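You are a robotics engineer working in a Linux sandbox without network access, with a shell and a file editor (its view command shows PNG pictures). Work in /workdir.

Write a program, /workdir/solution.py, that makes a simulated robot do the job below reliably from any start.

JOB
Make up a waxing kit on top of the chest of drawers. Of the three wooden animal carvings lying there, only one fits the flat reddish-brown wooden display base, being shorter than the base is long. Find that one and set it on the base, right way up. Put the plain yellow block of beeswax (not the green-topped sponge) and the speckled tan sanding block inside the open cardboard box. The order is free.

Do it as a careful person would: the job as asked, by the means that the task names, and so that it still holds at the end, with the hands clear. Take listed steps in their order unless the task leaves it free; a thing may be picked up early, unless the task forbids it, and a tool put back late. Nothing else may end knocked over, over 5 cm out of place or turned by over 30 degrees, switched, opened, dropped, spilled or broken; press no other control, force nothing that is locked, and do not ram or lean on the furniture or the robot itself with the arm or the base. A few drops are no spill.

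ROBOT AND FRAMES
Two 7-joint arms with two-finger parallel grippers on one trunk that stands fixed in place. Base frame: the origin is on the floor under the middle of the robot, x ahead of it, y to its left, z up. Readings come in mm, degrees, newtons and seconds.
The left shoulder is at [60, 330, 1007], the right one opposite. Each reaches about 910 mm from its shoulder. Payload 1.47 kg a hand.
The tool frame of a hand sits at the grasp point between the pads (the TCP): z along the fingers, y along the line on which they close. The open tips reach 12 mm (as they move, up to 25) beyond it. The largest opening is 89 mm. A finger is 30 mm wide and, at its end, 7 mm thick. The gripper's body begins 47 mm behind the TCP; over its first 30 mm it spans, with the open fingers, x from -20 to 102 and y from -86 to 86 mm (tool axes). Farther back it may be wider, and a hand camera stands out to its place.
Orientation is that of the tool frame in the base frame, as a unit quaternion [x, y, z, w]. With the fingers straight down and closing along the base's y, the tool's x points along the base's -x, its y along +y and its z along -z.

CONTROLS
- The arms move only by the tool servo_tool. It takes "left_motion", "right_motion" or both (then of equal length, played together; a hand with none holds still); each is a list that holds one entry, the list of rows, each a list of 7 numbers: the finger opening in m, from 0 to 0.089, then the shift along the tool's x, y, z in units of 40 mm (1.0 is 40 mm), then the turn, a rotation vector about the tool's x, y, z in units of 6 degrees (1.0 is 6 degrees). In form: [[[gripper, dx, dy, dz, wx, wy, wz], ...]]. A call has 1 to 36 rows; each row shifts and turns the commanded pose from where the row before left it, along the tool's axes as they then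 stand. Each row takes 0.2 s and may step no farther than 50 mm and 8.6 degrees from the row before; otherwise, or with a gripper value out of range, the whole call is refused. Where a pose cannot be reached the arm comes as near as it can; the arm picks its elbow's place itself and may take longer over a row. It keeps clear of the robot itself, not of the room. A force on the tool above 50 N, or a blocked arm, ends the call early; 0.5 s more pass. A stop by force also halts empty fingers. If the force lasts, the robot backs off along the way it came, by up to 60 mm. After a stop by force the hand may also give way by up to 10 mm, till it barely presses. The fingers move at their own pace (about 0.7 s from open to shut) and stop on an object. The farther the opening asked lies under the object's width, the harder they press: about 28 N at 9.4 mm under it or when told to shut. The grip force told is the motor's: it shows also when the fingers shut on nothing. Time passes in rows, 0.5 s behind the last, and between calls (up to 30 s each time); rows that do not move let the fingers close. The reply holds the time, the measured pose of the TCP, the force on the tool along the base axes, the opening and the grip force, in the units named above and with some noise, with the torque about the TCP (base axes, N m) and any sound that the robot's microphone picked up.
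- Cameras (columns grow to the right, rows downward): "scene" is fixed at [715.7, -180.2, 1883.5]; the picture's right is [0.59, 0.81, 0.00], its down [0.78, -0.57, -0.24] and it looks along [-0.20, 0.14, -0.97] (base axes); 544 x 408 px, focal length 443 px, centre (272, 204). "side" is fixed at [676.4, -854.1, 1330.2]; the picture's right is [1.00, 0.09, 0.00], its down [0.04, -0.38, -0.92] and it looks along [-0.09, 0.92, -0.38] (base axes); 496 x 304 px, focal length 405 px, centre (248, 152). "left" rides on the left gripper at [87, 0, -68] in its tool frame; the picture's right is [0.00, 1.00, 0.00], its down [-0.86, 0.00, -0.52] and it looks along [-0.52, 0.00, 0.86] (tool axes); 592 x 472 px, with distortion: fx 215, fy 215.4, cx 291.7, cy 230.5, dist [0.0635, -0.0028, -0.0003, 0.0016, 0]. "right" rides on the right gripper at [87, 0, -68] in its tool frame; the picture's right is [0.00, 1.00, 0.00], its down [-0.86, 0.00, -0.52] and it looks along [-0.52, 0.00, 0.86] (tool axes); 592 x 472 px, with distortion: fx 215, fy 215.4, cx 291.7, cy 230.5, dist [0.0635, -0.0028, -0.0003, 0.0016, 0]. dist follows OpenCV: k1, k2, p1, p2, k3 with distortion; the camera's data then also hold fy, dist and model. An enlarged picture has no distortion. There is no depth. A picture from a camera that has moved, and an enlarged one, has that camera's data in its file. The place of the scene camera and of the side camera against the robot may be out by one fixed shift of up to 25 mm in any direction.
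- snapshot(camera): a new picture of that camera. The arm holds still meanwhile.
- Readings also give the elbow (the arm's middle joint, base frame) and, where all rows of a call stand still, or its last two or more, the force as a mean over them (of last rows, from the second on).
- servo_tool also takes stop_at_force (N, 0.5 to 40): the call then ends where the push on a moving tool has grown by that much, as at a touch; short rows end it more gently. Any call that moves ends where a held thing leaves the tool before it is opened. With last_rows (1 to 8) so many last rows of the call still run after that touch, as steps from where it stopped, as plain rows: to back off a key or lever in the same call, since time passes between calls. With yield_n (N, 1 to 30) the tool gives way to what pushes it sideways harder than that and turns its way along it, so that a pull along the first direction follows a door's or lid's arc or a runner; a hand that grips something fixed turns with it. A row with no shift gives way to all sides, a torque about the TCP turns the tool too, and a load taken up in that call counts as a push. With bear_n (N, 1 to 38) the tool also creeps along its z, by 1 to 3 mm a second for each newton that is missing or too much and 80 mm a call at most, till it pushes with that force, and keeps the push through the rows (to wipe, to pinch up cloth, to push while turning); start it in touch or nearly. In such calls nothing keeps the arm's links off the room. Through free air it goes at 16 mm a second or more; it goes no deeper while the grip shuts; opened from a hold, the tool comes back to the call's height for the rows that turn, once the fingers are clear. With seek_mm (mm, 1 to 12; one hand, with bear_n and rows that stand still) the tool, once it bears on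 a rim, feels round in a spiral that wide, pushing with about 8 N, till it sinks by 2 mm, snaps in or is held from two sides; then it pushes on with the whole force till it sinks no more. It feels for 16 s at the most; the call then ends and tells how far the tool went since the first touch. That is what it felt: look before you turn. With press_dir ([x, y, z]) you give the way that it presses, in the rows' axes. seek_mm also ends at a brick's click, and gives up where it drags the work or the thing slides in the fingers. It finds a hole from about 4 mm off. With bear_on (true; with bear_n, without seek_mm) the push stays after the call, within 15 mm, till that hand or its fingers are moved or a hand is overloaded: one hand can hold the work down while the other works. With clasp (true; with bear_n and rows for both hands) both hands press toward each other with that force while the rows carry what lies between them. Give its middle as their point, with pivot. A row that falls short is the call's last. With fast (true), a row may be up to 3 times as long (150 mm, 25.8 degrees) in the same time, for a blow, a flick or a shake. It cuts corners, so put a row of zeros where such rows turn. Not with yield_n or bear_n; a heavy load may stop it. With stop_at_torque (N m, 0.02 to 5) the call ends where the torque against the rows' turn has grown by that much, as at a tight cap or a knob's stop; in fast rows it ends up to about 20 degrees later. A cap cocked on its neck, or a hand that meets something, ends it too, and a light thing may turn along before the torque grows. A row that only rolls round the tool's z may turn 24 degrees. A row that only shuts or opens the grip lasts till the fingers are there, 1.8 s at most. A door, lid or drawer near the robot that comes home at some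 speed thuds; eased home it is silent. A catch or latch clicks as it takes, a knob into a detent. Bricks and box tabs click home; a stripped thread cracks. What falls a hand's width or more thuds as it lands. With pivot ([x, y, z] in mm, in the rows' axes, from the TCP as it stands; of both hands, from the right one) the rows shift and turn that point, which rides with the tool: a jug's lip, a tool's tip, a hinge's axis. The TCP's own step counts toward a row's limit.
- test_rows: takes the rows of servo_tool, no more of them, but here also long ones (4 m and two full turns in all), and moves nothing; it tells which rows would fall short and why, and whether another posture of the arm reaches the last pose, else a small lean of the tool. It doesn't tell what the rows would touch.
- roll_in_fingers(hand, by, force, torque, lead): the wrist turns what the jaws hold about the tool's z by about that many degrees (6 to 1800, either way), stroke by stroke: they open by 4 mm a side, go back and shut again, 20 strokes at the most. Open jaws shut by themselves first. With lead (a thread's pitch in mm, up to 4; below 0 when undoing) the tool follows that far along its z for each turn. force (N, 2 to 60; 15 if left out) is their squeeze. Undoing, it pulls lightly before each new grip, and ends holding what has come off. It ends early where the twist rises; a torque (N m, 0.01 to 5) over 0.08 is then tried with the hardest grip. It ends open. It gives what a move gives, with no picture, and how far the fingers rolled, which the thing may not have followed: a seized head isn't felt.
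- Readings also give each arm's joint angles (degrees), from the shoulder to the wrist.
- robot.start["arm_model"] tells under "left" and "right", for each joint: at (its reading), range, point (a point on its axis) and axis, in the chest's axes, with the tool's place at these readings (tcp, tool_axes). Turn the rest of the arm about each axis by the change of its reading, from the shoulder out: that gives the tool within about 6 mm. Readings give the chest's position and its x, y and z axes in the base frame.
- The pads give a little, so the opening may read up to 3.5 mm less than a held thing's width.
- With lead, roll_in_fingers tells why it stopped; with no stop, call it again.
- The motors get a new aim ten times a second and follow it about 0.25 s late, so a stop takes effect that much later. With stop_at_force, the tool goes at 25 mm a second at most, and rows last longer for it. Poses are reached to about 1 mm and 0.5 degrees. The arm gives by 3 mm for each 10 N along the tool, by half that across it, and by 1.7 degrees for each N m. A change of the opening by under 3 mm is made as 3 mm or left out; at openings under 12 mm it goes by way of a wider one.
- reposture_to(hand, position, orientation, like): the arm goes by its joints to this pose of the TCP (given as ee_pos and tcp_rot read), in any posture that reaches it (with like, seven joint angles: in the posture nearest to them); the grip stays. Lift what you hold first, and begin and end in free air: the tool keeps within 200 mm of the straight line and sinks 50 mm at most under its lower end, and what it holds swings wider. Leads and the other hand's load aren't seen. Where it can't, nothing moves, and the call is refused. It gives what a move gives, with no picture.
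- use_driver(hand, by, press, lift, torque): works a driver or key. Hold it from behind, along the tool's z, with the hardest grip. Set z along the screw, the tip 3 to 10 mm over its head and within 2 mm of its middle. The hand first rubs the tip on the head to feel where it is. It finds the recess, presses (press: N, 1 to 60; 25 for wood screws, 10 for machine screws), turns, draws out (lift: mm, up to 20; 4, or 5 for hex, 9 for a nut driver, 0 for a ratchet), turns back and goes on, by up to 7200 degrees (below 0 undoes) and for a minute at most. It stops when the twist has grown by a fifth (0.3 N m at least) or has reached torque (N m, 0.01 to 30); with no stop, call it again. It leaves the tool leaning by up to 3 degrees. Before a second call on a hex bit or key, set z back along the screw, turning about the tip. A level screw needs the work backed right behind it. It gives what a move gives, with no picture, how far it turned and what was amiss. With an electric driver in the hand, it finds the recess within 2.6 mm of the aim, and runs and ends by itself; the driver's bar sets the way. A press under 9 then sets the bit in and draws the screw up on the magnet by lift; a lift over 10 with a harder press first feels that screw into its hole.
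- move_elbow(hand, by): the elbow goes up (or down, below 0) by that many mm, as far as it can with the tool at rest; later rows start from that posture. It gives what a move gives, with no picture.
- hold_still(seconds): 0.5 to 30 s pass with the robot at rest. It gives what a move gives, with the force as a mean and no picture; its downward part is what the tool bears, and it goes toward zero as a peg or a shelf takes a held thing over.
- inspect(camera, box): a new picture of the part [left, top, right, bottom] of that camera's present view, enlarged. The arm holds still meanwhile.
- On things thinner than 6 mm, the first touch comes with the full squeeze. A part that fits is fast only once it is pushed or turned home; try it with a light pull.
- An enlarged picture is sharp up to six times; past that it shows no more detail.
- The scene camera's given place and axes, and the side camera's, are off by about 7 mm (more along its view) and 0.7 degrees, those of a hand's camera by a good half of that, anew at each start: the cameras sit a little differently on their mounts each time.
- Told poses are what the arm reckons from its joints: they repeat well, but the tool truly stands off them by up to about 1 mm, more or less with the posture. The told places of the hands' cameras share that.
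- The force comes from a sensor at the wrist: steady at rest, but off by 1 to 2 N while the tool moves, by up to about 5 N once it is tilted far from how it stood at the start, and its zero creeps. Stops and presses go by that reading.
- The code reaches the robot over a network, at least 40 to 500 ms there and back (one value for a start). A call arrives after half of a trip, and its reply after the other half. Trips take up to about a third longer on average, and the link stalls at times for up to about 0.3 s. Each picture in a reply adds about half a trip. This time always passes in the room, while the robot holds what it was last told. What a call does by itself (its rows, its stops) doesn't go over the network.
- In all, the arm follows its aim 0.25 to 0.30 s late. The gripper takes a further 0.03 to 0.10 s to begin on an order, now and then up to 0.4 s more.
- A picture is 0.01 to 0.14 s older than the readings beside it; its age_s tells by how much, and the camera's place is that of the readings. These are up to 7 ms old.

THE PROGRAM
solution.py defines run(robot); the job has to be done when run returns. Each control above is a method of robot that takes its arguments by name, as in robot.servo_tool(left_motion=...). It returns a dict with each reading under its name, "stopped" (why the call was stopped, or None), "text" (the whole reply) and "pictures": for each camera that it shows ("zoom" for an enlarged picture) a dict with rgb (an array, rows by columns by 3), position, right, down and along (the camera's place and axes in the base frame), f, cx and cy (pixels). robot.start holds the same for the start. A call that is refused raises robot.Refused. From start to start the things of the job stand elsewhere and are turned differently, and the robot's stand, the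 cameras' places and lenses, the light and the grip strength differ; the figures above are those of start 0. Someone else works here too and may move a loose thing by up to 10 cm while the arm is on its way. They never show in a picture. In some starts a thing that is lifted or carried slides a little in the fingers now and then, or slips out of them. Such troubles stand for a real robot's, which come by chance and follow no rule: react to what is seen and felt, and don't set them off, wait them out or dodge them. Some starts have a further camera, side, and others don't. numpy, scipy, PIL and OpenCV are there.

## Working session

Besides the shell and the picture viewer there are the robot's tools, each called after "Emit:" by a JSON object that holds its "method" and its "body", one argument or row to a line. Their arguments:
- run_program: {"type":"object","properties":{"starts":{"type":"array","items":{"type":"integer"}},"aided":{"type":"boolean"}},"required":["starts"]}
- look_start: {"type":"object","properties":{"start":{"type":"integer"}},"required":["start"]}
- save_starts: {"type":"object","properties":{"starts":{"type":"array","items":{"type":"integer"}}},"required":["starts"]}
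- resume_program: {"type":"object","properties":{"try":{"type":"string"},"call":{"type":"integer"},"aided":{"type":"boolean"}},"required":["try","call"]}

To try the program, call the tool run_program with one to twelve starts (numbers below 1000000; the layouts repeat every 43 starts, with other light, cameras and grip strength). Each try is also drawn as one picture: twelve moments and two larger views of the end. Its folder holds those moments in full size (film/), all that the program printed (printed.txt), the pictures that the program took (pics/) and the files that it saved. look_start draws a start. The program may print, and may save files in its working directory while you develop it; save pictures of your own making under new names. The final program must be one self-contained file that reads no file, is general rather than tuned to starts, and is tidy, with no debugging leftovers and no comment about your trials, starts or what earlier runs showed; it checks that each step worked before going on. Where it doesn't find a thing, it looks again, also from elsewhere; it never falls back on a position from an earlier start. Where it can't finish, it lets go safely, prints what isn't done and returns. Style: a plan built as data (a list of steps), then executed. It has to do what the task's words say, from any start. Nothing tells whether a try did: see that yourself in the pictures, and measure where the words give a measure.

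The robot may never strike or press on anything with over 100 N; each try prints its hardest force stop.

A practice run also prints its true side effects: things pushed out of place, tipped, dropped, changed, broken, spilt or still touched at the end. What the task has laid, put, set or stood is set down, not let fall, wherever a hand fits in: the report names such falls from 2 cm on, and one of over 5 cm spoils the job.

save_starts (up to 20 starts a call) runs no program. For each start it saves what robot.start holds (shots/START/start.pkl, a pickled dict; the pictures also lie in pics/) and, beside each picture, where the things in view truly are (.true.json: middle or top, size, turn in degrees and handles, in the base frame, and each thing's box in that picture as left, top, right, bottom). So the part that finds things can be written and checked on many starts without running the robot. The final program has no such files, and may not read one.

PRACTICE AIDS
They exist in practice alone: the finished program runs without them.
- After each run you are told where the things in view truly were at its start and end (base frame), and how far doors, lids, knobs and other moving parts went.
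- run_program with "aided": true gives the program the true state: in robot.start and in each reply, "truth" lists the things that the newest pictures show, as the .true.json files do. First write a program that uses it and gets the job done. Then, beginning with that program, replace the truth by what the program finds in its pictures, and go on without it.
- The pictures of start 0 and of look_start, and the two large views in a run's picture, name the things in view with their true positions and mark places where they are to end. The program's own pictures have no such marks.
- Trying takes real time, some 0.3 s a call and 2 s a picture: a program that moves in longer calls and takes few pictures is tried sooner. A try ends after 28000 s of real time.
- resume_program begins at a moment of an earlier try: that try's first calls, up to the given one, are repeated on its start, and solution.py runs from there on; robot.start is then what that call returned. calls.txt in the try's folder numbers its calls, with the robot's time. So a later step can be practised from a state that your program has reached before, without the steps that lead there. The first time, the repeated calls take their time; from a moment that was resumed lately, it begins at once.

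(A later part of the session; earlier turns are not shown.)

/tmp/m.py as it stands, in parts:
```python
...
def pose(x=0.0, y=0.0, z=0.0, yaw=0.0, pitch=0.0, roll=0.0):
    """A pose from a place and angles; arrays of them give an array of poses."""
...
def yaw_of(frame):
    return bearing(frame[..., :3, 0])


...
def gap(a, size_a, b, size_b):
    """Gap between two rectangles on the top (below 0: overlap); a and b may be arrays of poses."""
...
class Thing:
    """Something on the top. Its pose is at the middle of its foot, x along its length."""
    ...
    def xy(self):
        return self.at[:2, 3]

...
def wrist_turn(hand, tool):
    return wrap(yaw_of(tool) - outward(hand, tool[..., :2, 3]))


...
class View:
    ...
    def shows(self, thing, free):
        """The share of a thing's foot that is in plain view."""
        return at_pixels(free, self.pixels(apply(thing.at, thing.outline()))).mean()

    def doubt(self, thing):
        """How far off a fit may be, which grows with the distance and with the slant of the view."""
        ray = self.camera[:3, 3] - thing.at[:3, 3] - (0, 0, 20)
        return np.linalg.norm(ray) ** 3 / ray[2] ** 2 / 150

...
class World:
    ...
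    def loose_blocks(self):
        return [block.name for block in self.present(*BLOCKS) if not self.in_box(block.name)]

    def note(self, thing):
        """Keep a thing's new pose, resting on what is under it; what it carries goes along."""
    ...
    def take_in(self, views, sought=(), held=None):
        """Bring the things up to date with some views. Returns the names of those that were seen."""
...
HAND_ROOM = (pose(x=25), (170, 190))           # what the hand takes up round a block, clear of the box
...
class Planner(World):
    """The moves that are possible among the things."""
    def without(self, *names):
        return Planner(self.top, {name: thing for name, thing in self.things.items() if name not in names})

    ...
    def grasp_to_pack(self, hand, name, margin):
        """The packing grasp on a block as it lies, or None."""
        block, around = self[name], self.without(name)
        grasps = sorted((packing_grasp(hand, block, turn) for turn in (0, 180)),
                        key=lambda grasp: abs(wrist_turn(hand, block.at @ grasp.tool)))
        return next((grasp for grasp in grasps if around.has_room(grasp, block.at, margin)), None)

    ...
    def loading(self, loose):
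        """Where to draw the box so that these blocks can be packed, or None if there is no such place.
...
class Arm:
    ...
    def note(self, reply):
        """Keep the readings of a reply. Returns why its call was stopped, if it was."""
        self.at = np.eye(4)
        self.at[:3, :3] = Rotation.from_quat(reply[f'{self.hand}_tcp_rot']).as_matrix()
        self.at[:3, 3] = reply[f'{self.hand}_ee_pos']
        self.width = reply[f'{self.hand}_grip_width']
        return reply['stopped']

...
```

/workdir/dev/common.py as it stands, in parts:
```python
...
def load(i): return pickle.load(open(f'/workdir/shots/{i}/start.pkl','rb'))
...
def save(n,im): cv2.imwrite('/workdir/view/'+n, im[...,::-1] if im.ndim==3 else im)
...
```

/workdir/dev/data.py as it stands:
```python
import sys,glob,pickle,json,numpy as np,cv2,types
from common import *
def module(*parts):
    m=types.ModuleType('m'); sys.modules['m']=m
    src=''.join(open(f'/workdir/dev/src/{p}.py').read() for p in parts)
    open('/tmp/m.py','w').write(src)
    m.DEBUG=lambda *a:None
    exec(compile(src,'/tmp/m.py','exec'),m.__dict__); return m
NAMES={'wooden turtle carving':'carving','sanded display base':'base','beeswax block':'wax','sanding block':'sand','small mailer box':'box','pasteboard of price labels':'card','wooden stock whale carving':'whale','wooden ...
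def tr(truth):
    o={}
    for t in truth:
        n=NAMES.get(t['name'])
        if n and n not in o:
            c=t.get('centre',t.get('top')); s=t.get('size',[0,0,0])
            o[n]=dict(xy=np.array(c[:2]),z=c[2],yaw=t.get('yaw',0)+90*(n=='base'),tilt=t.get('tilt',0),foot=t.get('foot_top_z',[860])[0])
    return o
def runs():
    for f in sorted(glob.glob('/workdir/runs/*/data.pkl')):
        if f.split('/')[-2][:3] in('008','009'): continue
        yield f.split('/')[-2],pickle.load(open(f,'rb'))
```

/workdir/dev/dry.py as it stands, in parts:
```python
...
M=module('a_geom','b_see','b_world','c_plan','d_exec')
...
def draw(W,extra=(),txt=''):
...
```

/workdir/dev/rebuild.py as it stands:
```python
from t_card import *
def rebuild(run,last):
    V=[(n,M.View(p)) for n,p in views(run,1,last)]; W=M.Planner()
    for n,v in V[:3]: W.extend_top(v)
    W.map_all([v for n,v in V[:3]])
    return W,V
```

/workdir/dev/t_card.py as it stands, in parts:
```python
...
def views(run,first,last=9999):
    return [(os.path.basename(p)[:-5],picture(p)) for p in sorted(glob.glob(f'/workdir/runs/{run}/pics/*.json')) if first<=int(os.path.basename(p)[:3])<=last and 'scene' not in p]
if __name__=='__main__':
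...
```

View /workdir/runs/037_start11009/film.png

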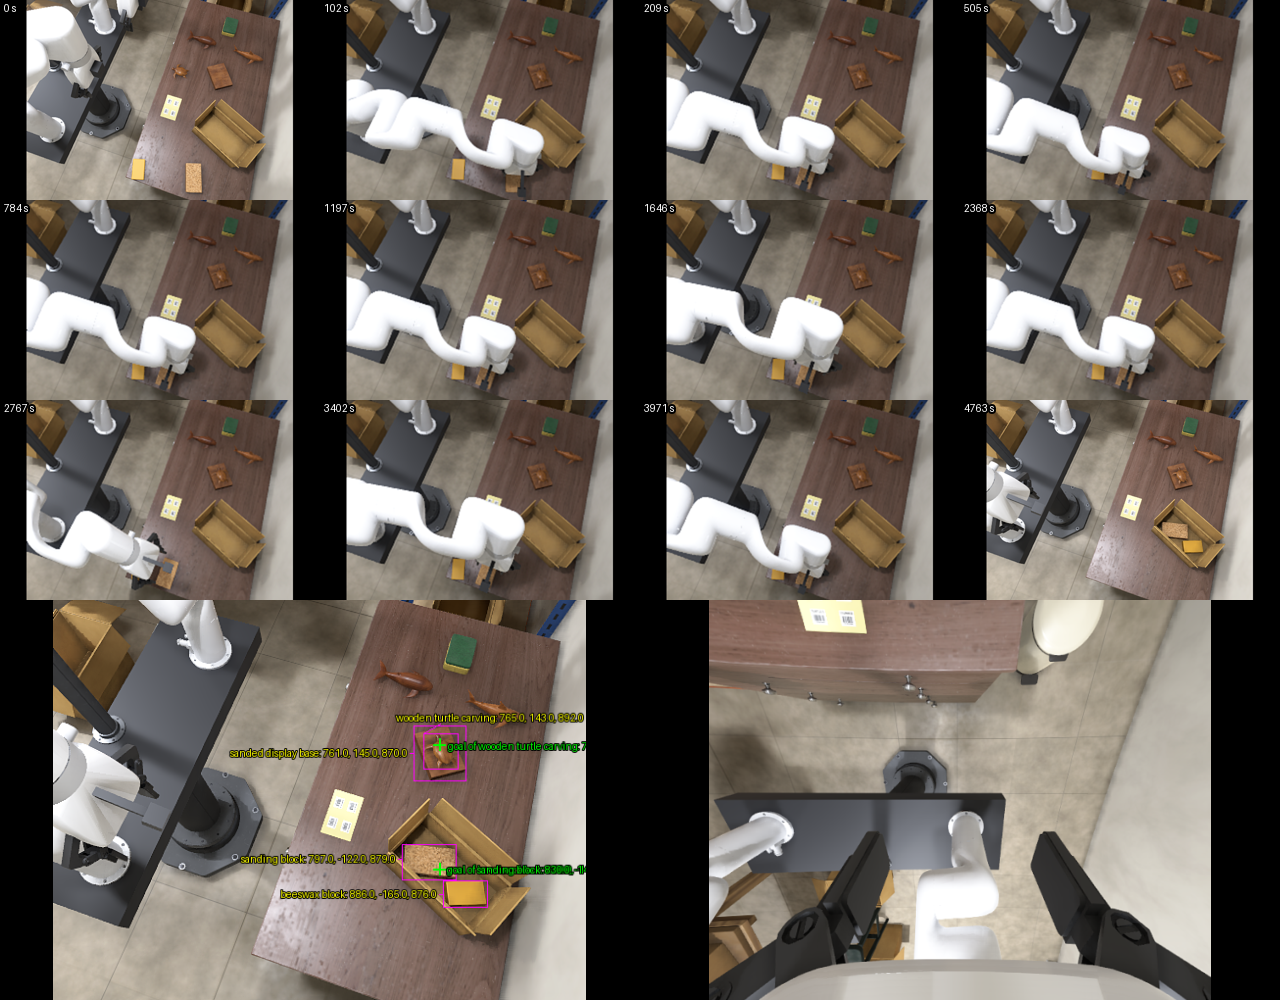

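```bash
cd /workdir/dev; tail -3 /tmp/t_all3.txt; diff <(sort /tmp/t_all2.txt) <(sort /tmp/t_all3.txt); cat > /tmp/t_f.py <<'E'
import sys; sys.path.insert(0,'/workdir/dev')
from rebuild import *
import dry
W,V=rebuild('037_start11009',330)
for n,v in V[3:]:
    seen=W.take_in([v],[k for k in('sand','box','wax') if v.doubt(W[k])<1.9 and v.shows(W[k],v.seen)>.6][:1])
    print(n,round(v.camera[2,3]),seen,{k:(*W[k].xy.round().astype(int).tolist(),round(M.yaw_of(W[k].at))) for k in('sand','wax','box')})
pickle.dump((W.top.__dict__,{k:t.__dict__ for k,t in W.things.items()}),open('/tmp/fail_11009.pkl','wb'))
save('g.png',dry.draw(W))
E
python /tmp/t_f.py | cut -c1-170
```

```text
035_start12:10 sand unseen (moved 19)
035_start6241:71 sand unseen (moved 2)
2074 views
154,155c154,284
< 1717 views
< done
---
> 033_start6241:102 carving unseen (no truth)
> 033_start6241:105 carving unseen (no truth)
> 033_start6241:109 carving unseen (no truth)
> 033_start6241:12 carving unseen (no truth)
> 033_start6241:128 carving unseen (no truth)
> 033_start6241:131 carving unseen (no truth)
> 033_start6241:135 carving unseen (no truth)
> 033_start6241:138 carving unseen (no truth)
> 033_start6241:141 carving unseen (no truth)
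> 033_start6241:145 carving unseen (no truth)
> 033_start6241:148 carving unseen (no truth)
> 033_start6241:15 carving unseen (no truth)
> 033_start6241:151 carving unseen (no truth)
> 033_start6241:155 carving unseen (no truth)
> 033_start6241:158 carving unseen (no truth)
> 033_start6241:161 carving unseen (no truth)
> 033_start6241:165 carving unseen (no truth)
> 033_start6241:168 carving unseen (no truth)
> 033_start6241:171 carving unseen (no truth)
> 033_start6241:175 carving unseen (no truth)
> 033_start6241:178 carving unseen (no truth)
> 033_start6241:181 carving unseen (no truth)
> 033_start6241:185 carving unseen (no truth)
> 033_start6241:188 carving unseen (no truth)
> 033_start6241:19 carving unseen (no truth)
> 033_start6241:191 carving unseen (no truth)
> 033_start6241:195 carving unseen (no truth)
> 033_start6241:198 carving unseen (no truth)
> 033_start6241:2 carving unseen (no truth)
> 033_start6241:201 carving unseen (no truth)
> 033_start6241:205 carving unseen (no truth)
> 033_start6241:208 carving unseen (no truth)
> 033_start6241:211 carving unseen (no truth)
> 033_start6241:215 carving unseen (no truth)
> 033_start6241:218 carving unseen (no truth)
> 033_start6241:22 carving unseen (no truth)
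> 033_start6241:221 carving unseen (no truth)
> 033_start6241:225 carving unseen (no truth)
> 033_start6241:229 carving unseen (no truth)
> 033_start6241:232 carving unseen (no truth)
> 033_start6241:236 carving unseen (no truth)
> 033_start6241:239 carving unseen (no truth)
> 033_start6241:242 carving unseen (no truth)
> 033_start6241:246 carving unseen (no truth)
> 033_start6241:249 carving unseen (no truth)
> 033_start6241:25 carving unseen (no truth)
> 033_start6241:252 carving unseen (no truth)
> 033_start6241:256 carving unseen (no truth)
> 033_start6241:259 carving unseen (no truth)
> 033_start6241:262 carving unseen (no truth)
> 033_start6241:266 carving unseen (no truth)
> 033_start6241:269 carving unseen (no truth)
> 033_start6241:272 carving unseen (no truth)
> 033_start6241:276 carving unseen (no truth)
> 033_start6241:279 carving unseen (no truth)
> 033_start6241:282 carving unseen (no truth)
> 033_start6241:286 carving unseen (no truth)
> 033_start6241:289 carving unseen (no truth)
> 033_start6241:29 carving unseen (no truth)
> 033_start6241:292 carving unseen (no truth)
> 033_start6241:296 carving unseen (no truth)
> 033_start6241:299 carving unseen (no truth)
> 033_start6241:302 carving unseen (no truth)
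> 033_start6241:306 carving unseen (no truth)
> 033_start6241:309 carving unseen (no truth)
> 033_start6241:312 carving unseen (no truth)
> 033_start6241:316 carving unseen (no truth)
> 033_start6241:319 carving unseen (no truth)
> 033_start6241:32 carving unseen (no truth)
> 033_start6241:322 carving unseen (no truth)
> 033_start6241:326 carving unseen (no truth)
> 033_start6241:329 carving unseen (no truth)
> 033_start6241:332 carving unseen (no truth)
> 033_start6241:336 carving unseen (no truth)
> 033_start6241:339 carving unseen (no truth)
> 033_start6241:342 carving unseen (no truth)
> 033_start6241:346 carving unseen (no truth)
> 033_start6241:349 carving unseen (no truth)
> 033_start6241:35 carving unseen (no truth)
> 033_start6241:352 carving unseen (no truth)
> 033_start6241:356 carving unseen (no truth)
> 033_start6241:359 carving unseen (no truth)
> 033_start6241:362 carving unseen (no truth)
> 033_start6241:366 carving unseen (no truth)
> 033_start6241:369 carving unseen (no truth)
> 033_start6241:372 carving unseen (no truth)
> 033_start6241:376 carving unseen (no truth)
> 033_start6241:379 carving unseen (no truth)
> 033_start6241:382 carving unseen (no truth)
> 033_start6241:386 carving unseen (no truth)
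> 033_start6241:389 carving unseen (no truth)
> 033_start6241:39 carving unseen (no truth)
> 033_start6241:392 carving unseen (no truth)
> 033_start6241:396 carving unseen (no truth)
> 033_start6241:399 carving unseen (no truth)
> 033_start6241:402 carving unseen (no truth)
> 033_start6241:406 carving unseen (no truth)
> 033_start6241:409 carving unseen (no truth)
> 033_start6241:412 carving unseen (no truth)
> 033_start6241:416 carving unseen (no truth)
> 033_start6241:419 carving unseen (no truth)
> 033_start6241:42 carving unseen (no truth)
> 033_start6241:422 carving unseen (no truth)
> 033_start6241:426 carving unseen (no truth)
> 033_start6241:429 carving unseen (no truth)
> 033_start6241:432 carving unseen (no truth)
> 033_start6241:436 carving unseen (no truth)
> 033_start6241:45 carving unseen (no truth)
> 033_start6241:49 carving unseen (no truth)
> 033_start6241:5 carving unseen (no truth)
> 033_start6241:52 carving unseen (no truth)
> 033_start6241:55 carving unseen (no truth)
> 033_start6241:59 carving unseen (no truth)
> 033_start6241:62 carving unseen (no truth)
> 033_start6241:65 carving unseen (no truth)
> 033_start6241:69 carving unseen (no truth)
> 033_start6241:72 carving unseen (no truth)
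> 033_start6241:75 carving unseen (no truth)
> 033_start6241:79 carving unseen (no truth)
> 033_start6241:82 carving unseen (no truth)
> 033_start6241:85 carving unseen (no truth)
> 033_start6241:89 carving unseen (no truth)
> 033_start6241:9 carving unseen (no truth)
> 033_start6241:92 carving unseen (no truth)
> 033_start6241:95 carving unseen (no truth)
> 033_start6241:99 carving unseen (no truth)
> 035_start12:10 sand unseen (moved 19)
> 035_start12:8 sand unseen (moved 19)
> 035_start12:9 sand unseen (moved 19)
> 035_start6241:71 sand unseen (moved 2)
> 2074 views
023_left 1187 {'labels', 'base', 'box'} {'sand': (766, -340, 106), 'wax': (543, -379, 106), 'box': (833, -139, 153)}
027_left 1187 {'labels', 'base'} {'sand': (766, -340, 106), 'wax': (543, -379, 106), 'box': (833, -139, 153)}
031_left 1042 {'labels'} {'sand': (766, -340, 106), 'wax': (543, -379, 106), 'box': (833, -139, 153)}
039_left 1040 set() {'sand': (766, -340, 106), 'wax': (543, -379, 106), 'box': (833, -139, 153)}
052_left 1187 {'labels', 'base', 'box'} {'sand': (766, -340, 106), 'wax': (543, -379, 106), 'box': (833, -139, 153)}
057_right 1189 {'base', 'box'} {'sand': (766, -340, 106), 'wax': (543, -379, 106), 'box': (834, -145, 153)}
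061_right 1188 {'sand', 'wax', 'labels'} {'sand': (766, -338, 106), 'wax': (542, -377, 106), 'box': (834, -145, 153)}
065_right 1188 {'sand', 'wax', 'box'} {'sand': (764, -339, 106), 'wax': (542, -377, 106), 'box': (834, -145, 153)}
069_right 1036 {'sand'} {'sand': (760, -338, 106), 'wax': (542, -377, 106), 'box': (834, -145, 153)}
086_right 1189 {'sand', 'wax', 'labels', 'box'} {'sand': (658, -357, 87), 'wax': (542, -377, 106), 'box': (834, -145, 153)}
090_right 1036 {'sand', 'wax'} {'sand': (654, -356, 88), 'wax': (542, -377, 106), 'box': (834, -145, 153)}
1002_right 1188 {'sand', 'wax', 'labels', 'box'} {'sand': (654, -356, 88), 'wax': (542, -377, 106), 'box': (834, -145, 153)}
1005_right 1035 {'sand', 'wax'} {'sand': (655, -355, 88), 'wax': (542, -377, 106), 'box': (834, -145, 153)}
1019_right 1188 {'sand', 'wax', 'labels', 'box'} {'sand': (655, -355, 88), 'wax': (542, -377, 106), 'box': (834, -145, 153)}
1022_right 1037 {'sand', 'wax'} {'sand': (654, -351, 88), 'wax': (542, -377, 106), 'box': (834, -145, 153)}
1035_right 1188 {'sand', 'wax', 'labels', 'box'} {'sand': (654, -351, 88), 'wax': (542, -377, 106), 'box': (834, -145, 153)}
1038_right 1036 {'sand', 'wax'} {'sand': (655, -355, 88), 'wax': (542, -377, 106), 'box': (834, -145, 153)}
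1052_right 1189 {'sand', 'wax', 'labels', 'box'} {'sand': (655, -355, 88), 'wax': (542, -377, 106), 'box': (834, -145, 153)}
1055_right 1036 {'sand', 'wax'} {'sand': (654, -355, 88), 'wax': (542, -377, 106), 'box': (834, -145, 153)}
1068_right 1189 {'sand', 'wax', 'labels', 'box'} {'sand': (654, -355, 88), 'wax': (542, -377, 106), 'box': (834, -145, 153)}
1071_right 1036 {'sand', 'wax'} {'sand': (654, -354, 88), 'wax': (542, -377, 106), 'box': (834, -145, 153)}
107_right 1188 {'sand', 'wax', 'labels', 'box'} {'sand': (654, -354, 88), 'wax': (542, -377, 106), 'box': (834, -145, 153)}
1084_right 1188 {'sand', 'wax', 'labels', 'box'} {'sand': (654, -354, 88), 'wax': (542, -377, 106), 'box': (834, -145, 153)}
1087_right 1188 {'base', 'box'} {'sand': (654, -354, 88), 'wax': (542, -377, 106), 'box': (833, -145, 153)}
1090_right 1188 {'sand', 'wax', 'labels'} {'sand': (654, -354, 88), 'wax': (542, -377, 106), 'box': (833, -145, 153)}
1093_right 1187 {'sand', 'wax', 'labels', 'box'} {'sand': (654, -354, 88), 'wax': (542, -377, 106), 'box': (833, -145, 153)}
1096_right 1037 {'sand', 'wax'} {'sand': (654, -355, 88), 'wax': (542, -377, 106), 'box': (833, -145, 153)}
110_right 1035 {'sand', 'wax'} {'sand': (653, -352, 88), 'wax': (542, -377, 106), 'box': (833, -145, 153)}
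1110_right 1188 {'sand', 'wax', 'labels', 'box'} {'sand': (653, -352, 88), 'wax': (542, -377, 106), 'box': (833, -145, 153)}
1113_right 1036 {'sand', 'wax'} {'sand': (654, -355, 88), 'wax': (542, -377, 106), 'box': (833, -145, 153)}
1127_right 1188 {'sand', 'wax', 'labels', 'box'} {'sand': (654, -355, 88), 'wax': (542, -377, 106), 'box': (833, -145, 153)}
1130_right 1037 {'sand', 'wax'} {'sand': (655, -353, 88), 'wax': (542, -377, 106), 'box': (833, -145, 153)}
1143_right 1188 {'sand', 'wax', 'labels', 'box'} {'sand': (655, -353, 88), 'wax': (542, -377, 106), 'box': (833, -145, 153)}
1146_right 1036 {'sand', 'wax'} {'sand': (654, -355, 88), 'wax': (542, -377, 106), 'box': (833, -145, 153)}
1160_right 1188 {'sand', 'wax', 'labels', 'box'} {'sand': (654, -355, 88), 'wax': (542, -377, 106), 'box': (833, -145, 153)}
1163_right 1036 {'sand', 'wax'} {'sand': (654, -355, 88), 'wax': (542, -377, 106), 'box': (833, -145, 153)}
1176_right 1189 {'sand', 'wax', 'labels', 'box'} {'sand': (654, -355, 88), 'wax': (542, -377, 106), 'box': (833, -145, 153)}
1179_right 1036 {'sand', 'wax'} {'sand': (654, -355, 88), 'wax': (542, -377, 106), 'box': (833, -145, 153)}
1192_right 1188 {'sand', 'wax', 'labels', 'box'} {'sand': (654, -355, 88), 'wax': (542, -377, 106), 'box': (833, -145, 153)}
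1195_right 1036 {'sand', 'wax'} {'sand': (654, -355, 88), 'wax': (542, -377, 106), 'box': (833, -145, 153)}
1208_right 1188 {'sand', 'wax', 'labels', 'box'} {'sand': (654, -355, 88), 'wax': (542, -377, 106), 'box': (833, -145, 153)}
1212_right 1036 {'sand', 'wax'} {'sand': (654, -354, 88), 'wax': (542, -377, 106), 'box': (833, -145, 153)}
1225_right 1188 {'sand', 'wax', 'labels', 'box'} {'sand': (654, -354, 88), 'wax': (542, -377, 106), 'box': (833, -145, 153)}
1228_right 1188 {'base', 'box'} {'sand': (654, -354, 88), 'wax': (542, -377, 106), 'box': (833, -145, 153)}
1231_right 1188 {'sand', 'wax', 'labels'} {'sand': (654, -354, 88), 'wax': (542, -377, 106), 'box': (833, -145, 153)}
1234_right 1188 {'sand', 'wax', 'labels', 'box'} {'sand': (654, -354, 88), 'wax': (542, -377, 106), 'box': (833, -145, 153)}
1237_right 1037 {'sand', 'wax'} {'sand': (654, -355, 88), 'wax': (542, -377, 106), 'box': (833, -145, 153)}
1250_right 1188 {'sand', 'wax', 'labels', 'box'} {'sand': (654, -355, 88), 'wax': (542, -377, 106), 'box': (833, -145, 153)}
1253_right 1036 {'sand', 'wax'} {'sand': (654, -355, 88), 'wax': (542, -377, 106), 'box': (833, -145, 153)}
1267_right 1188 {'sand', 'wax', 'labels', 'box'} {'sand': (654, -355, 88), 'wax': (542, -377, 106), 'box': (833, -145, 153)}
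126_right 1188 {'sand', 'wax', 'labels', 'box'} {'sand': (654, -355, 88), 'wax': (542, -377, 106), 'box': (833, -145, 153)}
1270_right 1036 {'sand', 'wax'} {'sand': (654, -354, 88), 'wax': (538, -376, 105), 'box': (833, -145, 153)}
1284_right 1188 {'sand', 'wax', 'labels', 'box'} {'sand': (654, -354, 88), 'wax': (538, -376, 105), 'box': (833, -145, 153)}
1287_right 1036 {'sand', 'wax'} {'sand': (655, -354, 88), 'wax': (538, -376, 105), 'box': (833, -145, 153)}
1300_right 1188 {'sand', 'wax', 'labels', 'box'} {'sand': (655, -354, 88), 'wax': (538, -376, 105), 'box': (833, -145, 153)}
1303_right 1037 {'sand', 'wax'} {'sand': (654, -355, 88), 'wax': (538, -376, 105), 'box': (833, -145, 153)}
130_right 1036 {'sand', 'wax'} {'sand': (654, -354, 88), 'wax': (538, -376, 105), 'box': (833, -145, 153)}
1316_right 1189 {'sand', 'wax', 'labels', 'box'} {'sand': (654, -354, 88), 'wax': (538, -376, 105), 'box': (833, -145, 153)}
1319_right 1035 {'sand', 'wax'} {'sand': (654, -354, 88), 'wax': (538, -376, 105), 'box': (833, -145, 153)}
1332_right 1188 {'sand', 'wax', 'labels', 'box'} {'sand': (654, -354, 88), 'wax': (538, -376, 105), 'box': (833, -145, 153)}
1335_right 1036 {'sand', 'wax'} {'sand': (654, -354, 88), 'wax': (538, -376, 105), 'box': (833, -145, 153)}
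1349_right 1188 {'sand', 'wax', 'labels', 'box'} {'sand': (654, -354, 88), 'wax': (538, -376, 105), 'box': (833, -145, 153)}
1352_right 1036 {'sand', 'wax'} {'sand': (655, -354, 88), 'wax': (538, -376, 105), 'box': (833, -145, 153)}
1365_right 1188 {'sand', 'wax', 'labels', 'box'} {'sand': (655, -354, 88), 'wax': (538, -376, 105), 'box': (833, -145, 153)}
1368_right 1188 {'base', 'box'} {'sand': (655, -354, 88), 'wax': (538, -376, 105), 'box': (833, -145, 153)}
1371_right 1188 {'sand', 'wax', 'labels', 'box'} {'sand': (655, -354, 88), 'wax': (538, -376, 105), 'box': (833, -145, 153)}
1374_right 1188 {'sand', 'wax', 'labels'} {'sand': (655, -354, 88), 'wax': (538, -376, 105), 'box': (833, -145, 153)}
1377_right 1037 {'sand', 'wax'} {'sand': (654, -355, 88), 'wax': (538, -376, 105), 'box': (833, -145, 153)}
1391_right 1188 {'sand', 'wax', 'labels', 'box'} {'sand': (654, -355, 88), 'wax': (538, -376, 105), 'box': (833, -145, 153)}
1394_right 1036 {'sand', 'wax'} {'sand': (654, -352, 88), 'wax': (538, -376, 105), 'box': (833, -145, 153)}
1408_right 1188 {'sand', 'wax', 'labels', 'box'} {'sand': (654, -352, 88), 'wax': (538, -376, 105), 'box': (833, -145, 153)}
1411_right 1036 {'sand', 'wax'} {'sand': (655, -354, 87), 'wax': (538, -376, 105), 'box': (833, -145, 153)}
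1424_right 1189 {'sand', 'wax', 'labels', 'box'} {'sand': (655, -354, 87), 'wax': (538, -376, 105), 'box': (833, -145, 153)}
1427_right 1036 {'sand', 'wax'} {'sand': (654, -354, 88), 'wax': (538, -376, 105), 'box': (833, -145, 153)}
1440_right 1188 {'sand', 'wax', 'labels', 'box'} {'sand': (654, -354, 88), 'wax': (538, -376, 105), 'box': (833, -145, 153)}
1443_right 1035 {'sand', 'wax'} {'sand': (654, -354, 88), 'wax': (538, -376, 105), 'box': (833, -145, 153)}
1456_right 1188 {'sand', 'wax', 'labels', 'box'} {'sand': (654, -354, 88), 'wax': (538, -376, 105), 'box': (833, -145, 153)}
< truncated lines 217-241 >
..., -376, 105), 'box': (833, -145, 153)}
1634_right 1037 {'sand', 'wax'} {'sand': (653, -354, 88), 'wax': (538, -376, 105), 'box': (833, -145, 153)}
163_right 1188 {'sand', 'wax', 'labels', 'box'} {'sand': (653, -354, 88), 'wax': (538, -376, 105), 'box': (833, -145, 153)}
1647_right 1189 {'sand', 'wax', 'labels', 'box'} {'sand': (653, -354, 88), 'wax': (538, -376, 105), 'box': (833, -145, 153)}
1650_right 1188 {'base', 'box'} {'sand': (653, -354, 88), 'wax': (538, -376, 105), 'box': (833, -145, 153)}
1653_right 1188 {'sand', 'wax', 'labels', 'box'} {'sand': (653, -354, 88), 'wax': (538, -376, 105), 'box': (833, -145, 153)}
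1656_right 1188 {'sand', 'wax', 'labels'} {'sand': (653, -354, 88), 'wax': (538, -376, 105), 'box': (833, -145, 153)}
1659_right 1036 {'sand', 'wax'} {'sand': (654, -354, 88), 'wax': (538, -376, 105), 'box': (833, -145, 153)}
1672_right 1188 {'sand', 'wax', 'labels', 'box'} {'sand': (654, -354, 88), 'wax': (538, -376, 105), 'box': (833, -145, 153)}
1675_right 1036 {'sand', 'wax'} {'sand': (654, -353, 88), 'wax': (538, -376, 105), 'box': (833, -145, 153)}
167_right 1036 {'sand', 'wax'} {'sand': (654, -354, 88), 'wax': (538, -376, 105), 'box': (833, -145, 153)}
1689_right 1188 {'sand', 'wax', 'labels', 'box'} {'sand': (654, -354, 88), 'wax': (538, -376, 105), 'box': (833, -145, 153)}
1692_right 1036 {'sand', 'wax'} {'sand': (653, -354, 88), 'wax': (538, -376, 105), 'box': (833, -145, 153)}
1705_right 1188 {'sand', 'wax', 'labels', 'box'} {'sand': (653, -354, 88), 'wax': (538, -376, 105), 'box': (833, -145, 153)}
1708_right 1037 {'sand', 'wax'} {'sand': (654, -355, 88), 'wax': (538, -376, 105), 'box': (833, -145, 153)}
1723_right 1188 {'sand', 'wax', 'labels', 'box'} {'sand': (654, -355, 88), 'wax': (538, -376, 105), 'box': (833, -145, 153)}
1726_right 1037 {'sand', 'wax'} {'sand': (654, -353, 88), 'wax': (538, -376, 105), 'box': (833, -145, 153)}
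1739_right 1188 {'sand', 'wax', 'labels', 'box'} {'sand': (654, -353, 88), 'wax': (538, -376, 105), 'box': (833, -145, 153)}
1742_right 1036 {'sand', 'wax'} {'sand': (653, -355, 88), 'wax': (538, -376, 105), 'box': (833, -145, 153)}
1755_right 1188 {'sand', 'wax', 'labels', 'box'} {'sand': (653, -355, 88), 'wax': (538, -376, 105), 'box': (833, -145, 153)}
1758_right 1036 {'sand', 'wax'} {'sand': (655, -355, 88), 'wax': (538, -376, 105), 'box': (833, -145, 153)}
1771_right 1188 {'sand', 'wax', 'labels', 'box'} {'sand': (655, -355, 88), 'wax': (538, -376, 105), 'box': (833, -145, 153)}
1774_right 1035 {'sand', 'wax'} {'sand': (654, -355, 88), 'wax': (538, -376, 105), 'box': (833, -145, 153)}
1787_right 1188 {'sand', 'wax', 'labels', 'box'} {'sand': (654, -355, 88), 'wax': (538, -376, 105), 'box': (833, -145, 153)}
1790_right 1188 {'base', 'box'} {'sand': (654, -355, 88), 'wax': (538, -376, 105), 'box': (833, -145, 153)}
1793_right 1188 {'sand', 'wax', 'labels', 'box'} {'sand': (654, -355, 88), 'wax': (538, -376, 105), 'box': (833, -145, 153)}
1796_right 1188 {'sand', 'wax', 'labels'} {'sand': (654, -355, 88), 'wax': (538, -376, 105), 'box': (833, -145, 153)}
1799_right 1037 {'sand', 'wax'} {'sand': (655, -354, 88), 'wax': (538, -376, 105), 'box': (833, -145, 153)}
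1814_right 1188 {'sand', 'wax', 'labels', 'box'} {'sand': (655, -354, 88), 'wax': (538, -376, 105), 'box': (833, -145, 153)}
1817_right 1036 {'sand', 'wax'} {'sand': (654, -352, 88), 'wax': (538, -376, 105), 'box': (833, -145, 153)}
181_right 1188 {'sand', 'wax', 'labels', 'box'} {'sand': (654, -352, 88), 'wax': (538, -376, 105), 'box': (833, -145, 153)}
1830_right 1188 {'sand', 'wax', 'labels', 'box'} {'sand': (654, -352, 88), 'wax': (538, -376, 105), 'box': (833, -145, 153)}
1833_right 1036 {'sand', 'wax'} {'sand': (654, -355, 88), 'wax': (538, -376, 105), 'box': (833, -145, 153)}
1846_right 1188 {'sand', 'wax', 'labels', 'box'} {'sand': (654, -355, 88), 'wax': (538, -376, 105), 'box': (833, -145, 153)}
1849_right 1036 {'sand', 'wax'} {'sand': (654, -355, 88), 'wax': (538, -376, 105), 'box': (833, -145, 153)}
185_right 1036 {'sand', 'wax'} {'sand': (653, -354, 88), 'wax': (538, -376, 105), 'box': (833, -145, 153)}
1862_right 1188 {'sand', 'wax', 'labels', 'box'} {'sand': (653, -354, 88), 'wax': (538, -376, 105), 'box': (833, -145, 153)}
1865_right 1036 {'sand', 'wax'} {'sand': (654, -355, 88), 'wax': (538, -376, 105), 'box': (833, -145, 153)}
1878_right 1188 {'sand', 'wax', 'labels', 'box'} {'sand': (654, -355, 88), 'wax': (538, -376, 105), 'box': (833, -145, 153)}
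1881_right 1036 {'sand', 'wax'} {'sand': (654, -355, 88), 'wax': (538, -376, 105), 'box': (833, -145, 153)}
1894_right 1188 {'sand', 'wax', 'labels', 'box'} {'sand': (654, -355, 88), 'wax': (538, -376, 105), 'box': (833, -145, 153)}
1898_right 1037 {'sand', 'wax'} {'sand': (654, -355, 88), 'wax': (538, -376, 105), 'box': (833, -145, 153)}
1912_right 1188 {'sand', 'wax', 'labels', 'box'} {'sand': (654, -355, 88), 'wax': (538, -376, 105), 'box': (833, -145, 153)}
1915_right 1035 {'sand', 'wax'} {'sand': (654, -354, 88), 'wax': (538, -376, 105), 'box': (833, -145, 153)}
1929_right 1188 {'sand', 'wax', 'labels', 'box'} {'sand': (654, -354, 88), 'wax': (538, -376, 105), 'box': (833, -145, 153)}
1932_right 1188 {'base', 'box'} {'sand': (654, -354, 88), 'wax': (538, -376, 105), 'box': (833, -145, 153)}
1935_right 1188 {'sand', 'wax', 'labels', 'box'} {'sand': (654, -354, 88), 'wax': (538, -376, 105), 'box': (833, -145, 153)}
1938_right 1188 {'sand', 'wax', 'labels'} {'sand': (654, -354, 88), 'wax': (538, -376, 105), 'box': (833, -145, 153)}
1941_right 1036 {'sand', 'wax'} {'sand': (654, -353, 88), 'wax': (538, -376, 105), 'box': (833, -145, 153)}
1954_right 1188 {'sand', 'wax', 'labels', 'box'} {'sand': (654, -353, 88), 'wax': (538, -376, 105), 'box': (833, -145, 153)}
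1957_right 1036 {'sand', 'wax'} {'sand': (654, -354, 88), 'wax': (538, -376, 105), 'box': (833, -145, 153)}
1970_right 1188 {'sand', 'wax', 'labels', 'box'} {'sand': (654, -354, 88), 'wax': (538, -376, 105), 'box': (833, -145, 153)}
1973_right 1037 {'sand', 'wax'} {'sand': (654, -355, 88), 'wax': (538, -376, 105), 'box': (833, -145, 153)}
1986_right 1188 {'sand', 'wax', 'labels', 'box'} {'sand': (654, -355, 88), 'wax': (538, -376, 105), 'box': (833, -145, 153)}
1989_right 1036 {'sand', 'wax'} {'sand': (654, -354, 88), 'wax': (538, -376, 105), 'box': (833, -145, 153)}
199_right 1188 {'sand', 'wax', 'labels', 'box'} {'sand': (654, -354, 88), 'wax': (538, -376, 105), 'box': (833, -145, 153)}
2003_right 1188 {'sand', 'wax', 'labels', 'box'} {'sand': (654, -354, 88), 'wax': (538, -376, 105), 'box': (833, -145, 153)}
2006_right 1036 {'sand', 'wax'} {'sand': (655, -355, 88), 'wax': (538, -376, 105), 'box': (833, -145, 153)}
2020_right 1187 {'sand', 'wax', 'labels', 'box'} {'sand': (655, -355, 88), 'wax': (538, -376, 105), 'box': (833, -145, 153)}
2023_right 1037 {'sand', 'wax'} {'sand': (654, -354, 88), 'wax': (538, -376, 105), 'box': (833, -145, 153)}
2037_right 1188 {'sand', 'wax', 'labels', 'box'} {'sand': (654, -354, 88), 'wax': (538, -376, 105), 'box': (833, -145, 153)}
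203_right 1036 {'sand', 'wax'} {'sand': (654, -354, 88), 'wax': (538, -376, 105), 'box': (833, -145, 153)}
2040_right 1036 {'sand', 'wax'} {'sand': (654, -352, 88), 'wax': (538, -376, 105), 'box': (833, -145, 153)}
2053_right 1188 {'sand', 'wax', 'labels', 'box'} {'sand': (654, -352, 88), 'wax': (538, -376, 105), 'box': (833, -145, 153)}
2056_right 1036 {'sand', 'wax'} {'sand': (654, -355, 88), 'wax': (538, -376, 105), 'box': (833, -145, 153)}
2069_right 1188 {'sand', 'wax', 'labels', 'box'} {'sand': (654, -355, 88), 'wax': (538, -376, 105), 'box': (833, -145, 153)}
2072_right 1188 {'base', 'box'} {'sand': (654, -355, 88), 'wax': (538, -376, 105), 'box': (833, -145, 153)}
2075_right 1188 {'sand', 'wax', 'labels', 'box'} {'sand': (654, -355, 88), 'wax': (538, -376, 105), 'box': (833, -145, 153)}
2078_right 1189 {'sand', 'wax', 'labels'} {'sand': (654, -355, 88), 'wax': (538, -376, 105), 'box': (833, -145, 153)}
2081_right 1036 {'sand', 'wax'} {'sand': (655, -355, 88), 'wax': (538, -376, 105), 'box': (833, -145, 153)}
2094_right 1189 {'sand', 'wax', 'labels', 'box'} {'sand': (655, -355, 88), 'wax': (538, -376, 105), 'box': (833, -145, 153)}
2097_right 1036 {'sand', 'wax'} {'sand': (655, -355, 88), 'wax': (538, -376, 105), 'box': (833, -145, 153)}
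2111_right 1188 {'sand', 'wax', 'labels', 'box'} {'sand': (655, -355, 88), 'wax': (538, -376, 105), 'box': (833, -145, 153)}
2114_right 1036 {'sand', 'wax'} {'sand': (654, -355, 88), 'wax': (538, -376, 105), 'box': (833, -145, 153)}
2127_right 1188 {'sand', 'wax', 'labels', 'box'} {'sand': (654, -355, 88), 'wax': (538, -376, 105), 'box': (833, -145, 153)}
2130_right 1035 {'sand', 'wax'} {'sand': (654, -354, 88), 'wax': (538, -376, 105), 'box': (833, -145, 153)}
2143_right 1188 {'sand', 'wax', 'labels', 'box'} {'sand': (654, -354, 88), 'wax': (538, -376, 105), 'box': (833, -145, 153)}
2146_right 1037 {'sand', 'wax'} {'sand': (654, -355, 88), 'wax': (538, -376, 105), 'box': (833, -145, 153)}
2159_right 1188 {'sand', 'wax', 'labels', 'box'} {'sand': (654, -355, 88), 'wax': (538, -376, 105), 'box': (833, -145, 153)}
2162_right 1036 {'sand', 'wax'} {'sand': (655, -353, 88), 'wax': (538, -376, 105), 'box': (833, -145, 153)}
2175_right 1188 {'sand', 'wax', 'labels', 'box'} {'sand': (655, -353, 88), 'wax': (538, -376, 105), 'box': (833, -145, 153)}
2178_right 1036 {'sand', 'wax'} {'sand': (654, -355, 88), 'wax': (538, -376, 105), 'box': (833, -145, 153)}
217_right 1188 {'sand', 'wax', 'labels', 'box'} {'sand': (654, -355, 88), 'wax': (538, -376, 105), 'box': (833, -145, 153)}
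2191_right 1188 {'sand', 'wax', 'labels', 'box'} {'sand': (654, -355, 88), 'wax': (538, -376, 105), 'box': (833, -145, 153)}
2194_right 1036 {'sand', 'wax'} {'sand': (654, -355, 88), 'wax': (538, -376, 105), 'box': (833, -145, 153)}
2208_right 1188 {'sand', 'wax', 'labels', 'box'} {'sand': (654, -355, 88), 'wax': (538, -376, 105), 'box': (833, -145, 153)}
220_right 1188 {'base', 'box'} {'sand': (654, -355, 88), 'wax': (538, -376, 105), 'box': (833, -145, 153)}
2211_right 1188 {'base', 'box'} {'sand': (654, -355, 88), 'wax': (538, -376, 105), 'box': (833, -145, 153)}
2214_right 1188 {'sand', 'wax', 'labels', 'box'} {'sand': (654, -355, 88), 'wax': (538, -376, 105), 'box': (833, -145, 153)}
2217_right 1188 {'sand', 'wax', 'labels'} {'sand': (654, -355, 88), 'wax': (538, -376, 105), 'box': (833, -145, 153)}
2220_right 1036 {'sand', 'wax'} {'sand': (655, -356, 88), 'wax': (538, -376, 105), 'box': (833, -145, 153)}
2233_right 1188 {'sand', 'wax', 'labels', 'box'} {'sand': (655, -356, 88), 'wax': (538, -376, 105), 'box': (833, -145, 153)}
2236_right 1036 {'sand', 'wax'} {'sand': (654, -355, 88), 'wax': (538, -376, 105), 'box': (833, -145, 153)}
223_right 1188 {'sand', 'wax', 'labels'} {'sand': (654, -355, 88), 'wax': (538, -376, 105), 'box': (833, -145, 153)}
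2249_right 1188 {'sand', 'wax', 'labels', 'box'} {'sand': (654, -355, 88), 'wax': (538, -376, 105), 'box': (833, -145, 153)}
2252_right 1139 {'labels', 'box'} {'sand': (654, -355, 88), 'wax': (538, -376, 105), 'box': (833, -145, 153)}
2262_right 1188 {'wax', 'base'} {'sand': (654, -355, 88), 'wax': (538, -376, 105), 'box': (833, -145, 153)}
2265_right 1044 {'sand', 'wax'} {'sand': (654, -355, 88), 'wax': (539, -377, 105), 'box': (833, -145, 153)}
2271_right 1160 set() {'sand': (654, -355, 88), 'wax': (539, -377, 105), 'box': (833, -145, 153)}
227_right 1188 {'sand', 'wax', 'labels', 'box'} {'sand': (654, -355, 88), 'wax': (539, -377, 105), 'box': (833, -145, 153)}
2283_right 1188 {'wax', 'base'} {'sand': (654, -355, 88), 'wax': (809, -228, -167), 'box': (833, -145, 153)}
2286_right 1188 {'base'} {'sand': (654, -355, 88), 'wax': (809, -228, -167), 'box': (833, -145, 153)}
2289_right 1139 {'labels'} {'sand': (654, -355, 88), 'wax': (809, -228, -167), 'box': (833, -145, 153)}
2299_right 1188 {'wax', 'base', 'box'} {'sand': (654, -355, 88), 'wax': (886, -168, -157), 'box': (833, -145, 153)}
2303_left 1187 {'labels', 'base', 'box'} {'sand': (654, -355, 88), 'wax': (886, -168, -157), 'box': (833, -145, 153)}
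2307_right 1188 {'wax', 'base', 'box'} {'sand': (654, -355, 88), 'wax': (886, -168, -157), 'box': (833, -145, 153)}
230_right 1036 {'sand'} {'sand': (654, -355, 88), 'wax': (886, -168, -157), 'box': (833, -145, 153)}
2311_left 1300 {'base'} {'sand': (654, -355, 88), 'wax': (886, -168, -157), 'box': (833, -145, 153)}
2315_right 1302 {'sand', 'labels', 'box', 'base'} {'sand': (654, -355, 88), 'wax': (886, -168, -157), 'box': (833, -145, 153)}
2319_right 1189 {'wax', 'base', 'box'} {'sand': (654, -355, 88), 'wax': (886, -168, -157), 'box': (833, -145, 153)}
2322_right 1189 {'sand', 'labels', 'box'} {'sand': (654, -355, 88), 'wax': (886, -168, -157), 'box': (833, -145, 153)}
2325_right 1138 {'wax', 'labels', 'box'} {'sand': (654, -355, 88), 'wax': (886, -168, -157), 'box': (833, -145, 153)}
2335_right 1188 {'base'} {'sand': (654, -355, 88), 'wax': (886, -168, -157), 'box': (833, -145, 153)}
2338_right 1044 {'sand'} {'sand': (654, -355, 88), 'wax': (886, -168, -157), 'box': (833, -145, 153)}
2344_right 1160 {'wax', 'base', 'box'} {'sand': (654, -355, 88), 'wax': (829, -181, -162), 'box': (771, -158, 153)}
2355_right 1188 {'sand', 'wax', 'base', 'box'} {'sand': (737, -137, 13), 'wax': (829, -181, -162), 'box': (771, -158, 153)}
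2358_right 1188 {'sand', 'wax', 'base', 'box'} {'sand': (737, -137, 13), 'wax': (829, -181, -162), 'box': (771, -158, 153)}
2361_right 1139 {'wax', 'labels', 'box'} {'sand': (737, -137, 13), 'wax': (829, -181, -162), 'box': (771, -158, 153)}
2371_right 1188 {'base'} {'sand': (737, -137, 13), 'wax': (829, -181, -162), 'box': (771, -158, 153)}
2375_left 1187 {'labels', 'base'} {'sand': (737, -137, 13), 'wax': (829, -181, -162), 'box': (771, -158, 153)}
2379_right 1188 {'base'} {'sand': (737, -137, 13), 'wax': (829, -181, -162), 'box': (771, -158, 153)}
244_right 1188 {'labels'} {'sand': (737, -137, 13), 'wax': (829, -181, -162), 'box': (771, -158, 153)}
248_right 1038 set() {'sand': (737, -137, 13), 'wax': (829, -181, -162), 'box': (771, -158, 153)}
262_right 1188 {'labels'} {'sand': (737, -137, 13), 'wax': (829, -181, -162), 'box': (771, -158, 153)}
265_right 1036 set() {'sand': (737, -137, 13), 'wax': (829, -181, -162), 'box': (771, -158, 153)}
279_right 1188 {'labels'} {'sand': (737, -137, 13), 'wax': (829, -181, -162), 'box': (771, -158, 153)}
282_right 1036 set() {'sand': (737, -137, 13), 'wax': (829, -181, -162), 'box': (771, -158, 153)}
296_right 1188 {'labels'} {'sand': (737, -137, 13), 'wax': (829, -181, -162), 'box': (771, -158, 153)}
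300_right 1037 set() {'sand': (737, -137, 13), 'wax': (829, -181, -162), 'box': (771, -158, 153)}
313_right 1188 {'labels'} {'sand': (737, -137, 13), 'wax': (829, -181, -162), 'box': (771, -158, 153)}
317_right 1035 set() {'sand': (737, -137, 13), 'wax': (829, -181, -162), 'box': (771, -158, 153)}
330_right 1188 {'labels'} {'sand': (737, -137, 13), 'wax': (829, -181, -162), 'box': (771, -158, 153)}
```

```bash
cd /workdir/dev; python - <<'E'
s=open('t_card.py').read()
s=s.replace("for p in sorted(glob.glob(f'/workdir/runs/{run}/pics/*.json')) if first<=int(os.path.basename(p)[:3])<=last","for p in sorted(glob.glob(f'/workdir/runs/{run}/pics/*.json'),key=lambda p:int(os.path.basename(p).split('_')[0])) if first<=int(os.path.basename(p).split('_')[0])<=last")
open('t_card.py','w').write(s)
E
cat > /tmp/t_f.py <<'E'
import sys; sys.path.insert(0,'/workdir/dev')
from rebuild import *
import dry
W,V=rebuild('037_start11009',107)
for n,v in V[3:]:
    seen=W.take_in([v],[k for k in('sand','box','wax') if v.doubt(W[k])<1.9 and v.shows(W[k],v.seen)>.6][:1])
W.note(M.replace(W['carving'],at=W['base'].at))
pickle.dump((W.top.__dict__,{k:t.__dict__ for k,t in W.things.items()}),open('/tmp/fail_11009.pkl','wb'))
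way,sh=W.loading(W.loose_blocks()); print(way[-1][:2,3],len(way),[(s[0],s[3][:2,3].round(),round(M.yaw_of(s[3]))) for s in sh], W['sand'].xy, M.yaw_of(W['sand'].at))
for n in M.BLOCKS:
    g=W.without('box').grasp_to_pack('right',n,6); print(n,g and (M.yaw_of(W[n].at@g.tool).round(),M.wrist_turn('right',W[n].at@g.tool).round()))
    if g: print(M.gap(way[-1],M.BOX_ROOM,W[n].at@M.pose(yaw=M.yaw_of(g.tool))@M.HAND_ROOM[0],M.HAND_ROOM[1]))
E
python /tmp/t_f.py | cut -c1-170
```

```text
[ 761.63784238 -192.71141015] 7 [] [ 654.4179123  -356.23033503] 87.93253572144755
sand (np.float64(-92.0), np.float64(-88.0))
10.33170402656961
wax (np.float64(-74.0), np.float64(-68.0))
83.48254180471295
```

```bash
cd /workdir/dev; cat > /tmp/t_g.py <<'E'
import sys; sys.path.insert(0,'/workdir/dev')
from dry import *
top,th=pickle.load(open('/tmp/fail_11009.pkl','rb')); rng=np.random.default_rng(0)
for k in range(16):
    W=M.Planner(M.Thing(**top),{k:M.Thing(**v) for k,v in th.items()})
    for n in('sand','wax','box'): W.things[n]=M.replace(W[n],at=W[n].at@M.pose(*rng.normal(0,2.5,2),0,rng.normal(0,1)))
    way,sh=W.loading(W.loose_blocks()); G=[W.without('box').grasp_to_pack('right',n,6) for n in M.BLOCKS]
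    print(way[-1][:2,3].round(),round(M.yaw_of(way[-1])),len(way),[(s[0],s[3][:2,3].round(),round(M.yaw_of(s[3]))) for s in sh],W['sand'].xy.round(),[g and (round(M.wrist_turn('right',W[n].at@g.tool)),round(M.gap(way[-1],M.BOX_ROOM,W[n].at@M.pose(yaw=M.yaw_of(g.tool))@M.HAND_ROOM[0],M.HAND_ROOM[1]))) for g,n in zip(G,M.BLOCKS)])
E
python /tmp/t_g.py | cut -c1-170
```

```text
[ 758. -193.] 153 7 [] [ 655. -356.] [(-88, 14), (-68, 70)]
[ 764. -204.] 144 7 [] [ 656. -359.] [(-88, 4), (-69, 79)]
[ 760. -192.] 144 7 [] [ 652. -355.] [(-88, 10), (-68, 80)]
[ 760. -193.] 145 7 [] [ 655. -359.] [(-88, 11), (-68, 84)]
[ 758. -205.] 154 7 [] [ 655. -358.] [(-87, 6), (-67, 54)]
[ 764. -206.] 145 7 [] [ 651. -357.] [(-86, 3), (-68, 73)]
[ 752. -203.] 155 8 [] [ 653. -359.] [(-87, 9), (-69, 54)]
[ 755. -195.] 154 8 [] [ 654. -357.] [(-88, 14), (-68, 65)]
[ 759. -197.] 145 7 [] [ 656. -354.] [(-87, 1), (-67, 79)]
[ 760. -190.] 146 7 [('sand', array([ 668., -353.]), -32)] [ 655. -358.] [(88, -28), (-67, 86)]
[ 762. -191.] 143 7 [] [ 650. -357.] [(-88, 14), (-67, 88)]
[ 765. -193.] 136 7 [] [ 653. -360.] [(-87, 7), (-67, 91)]
[ 761. -190.] 146 7 [] [ 653. -362.] [(-88, 19), (-68, 83)]
[ 753. -194.] 153 8 [] [ 652. -354.] [(-87, 10), (-68, 68)]
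[ 759. -195.] 144 7 [] [ 654. -360.] [(-88, 11), (-67, 80)]
[ 760. -193.] 145 7 [] [ 651. -354.] [(-87, 8), (-67, 88)]
```

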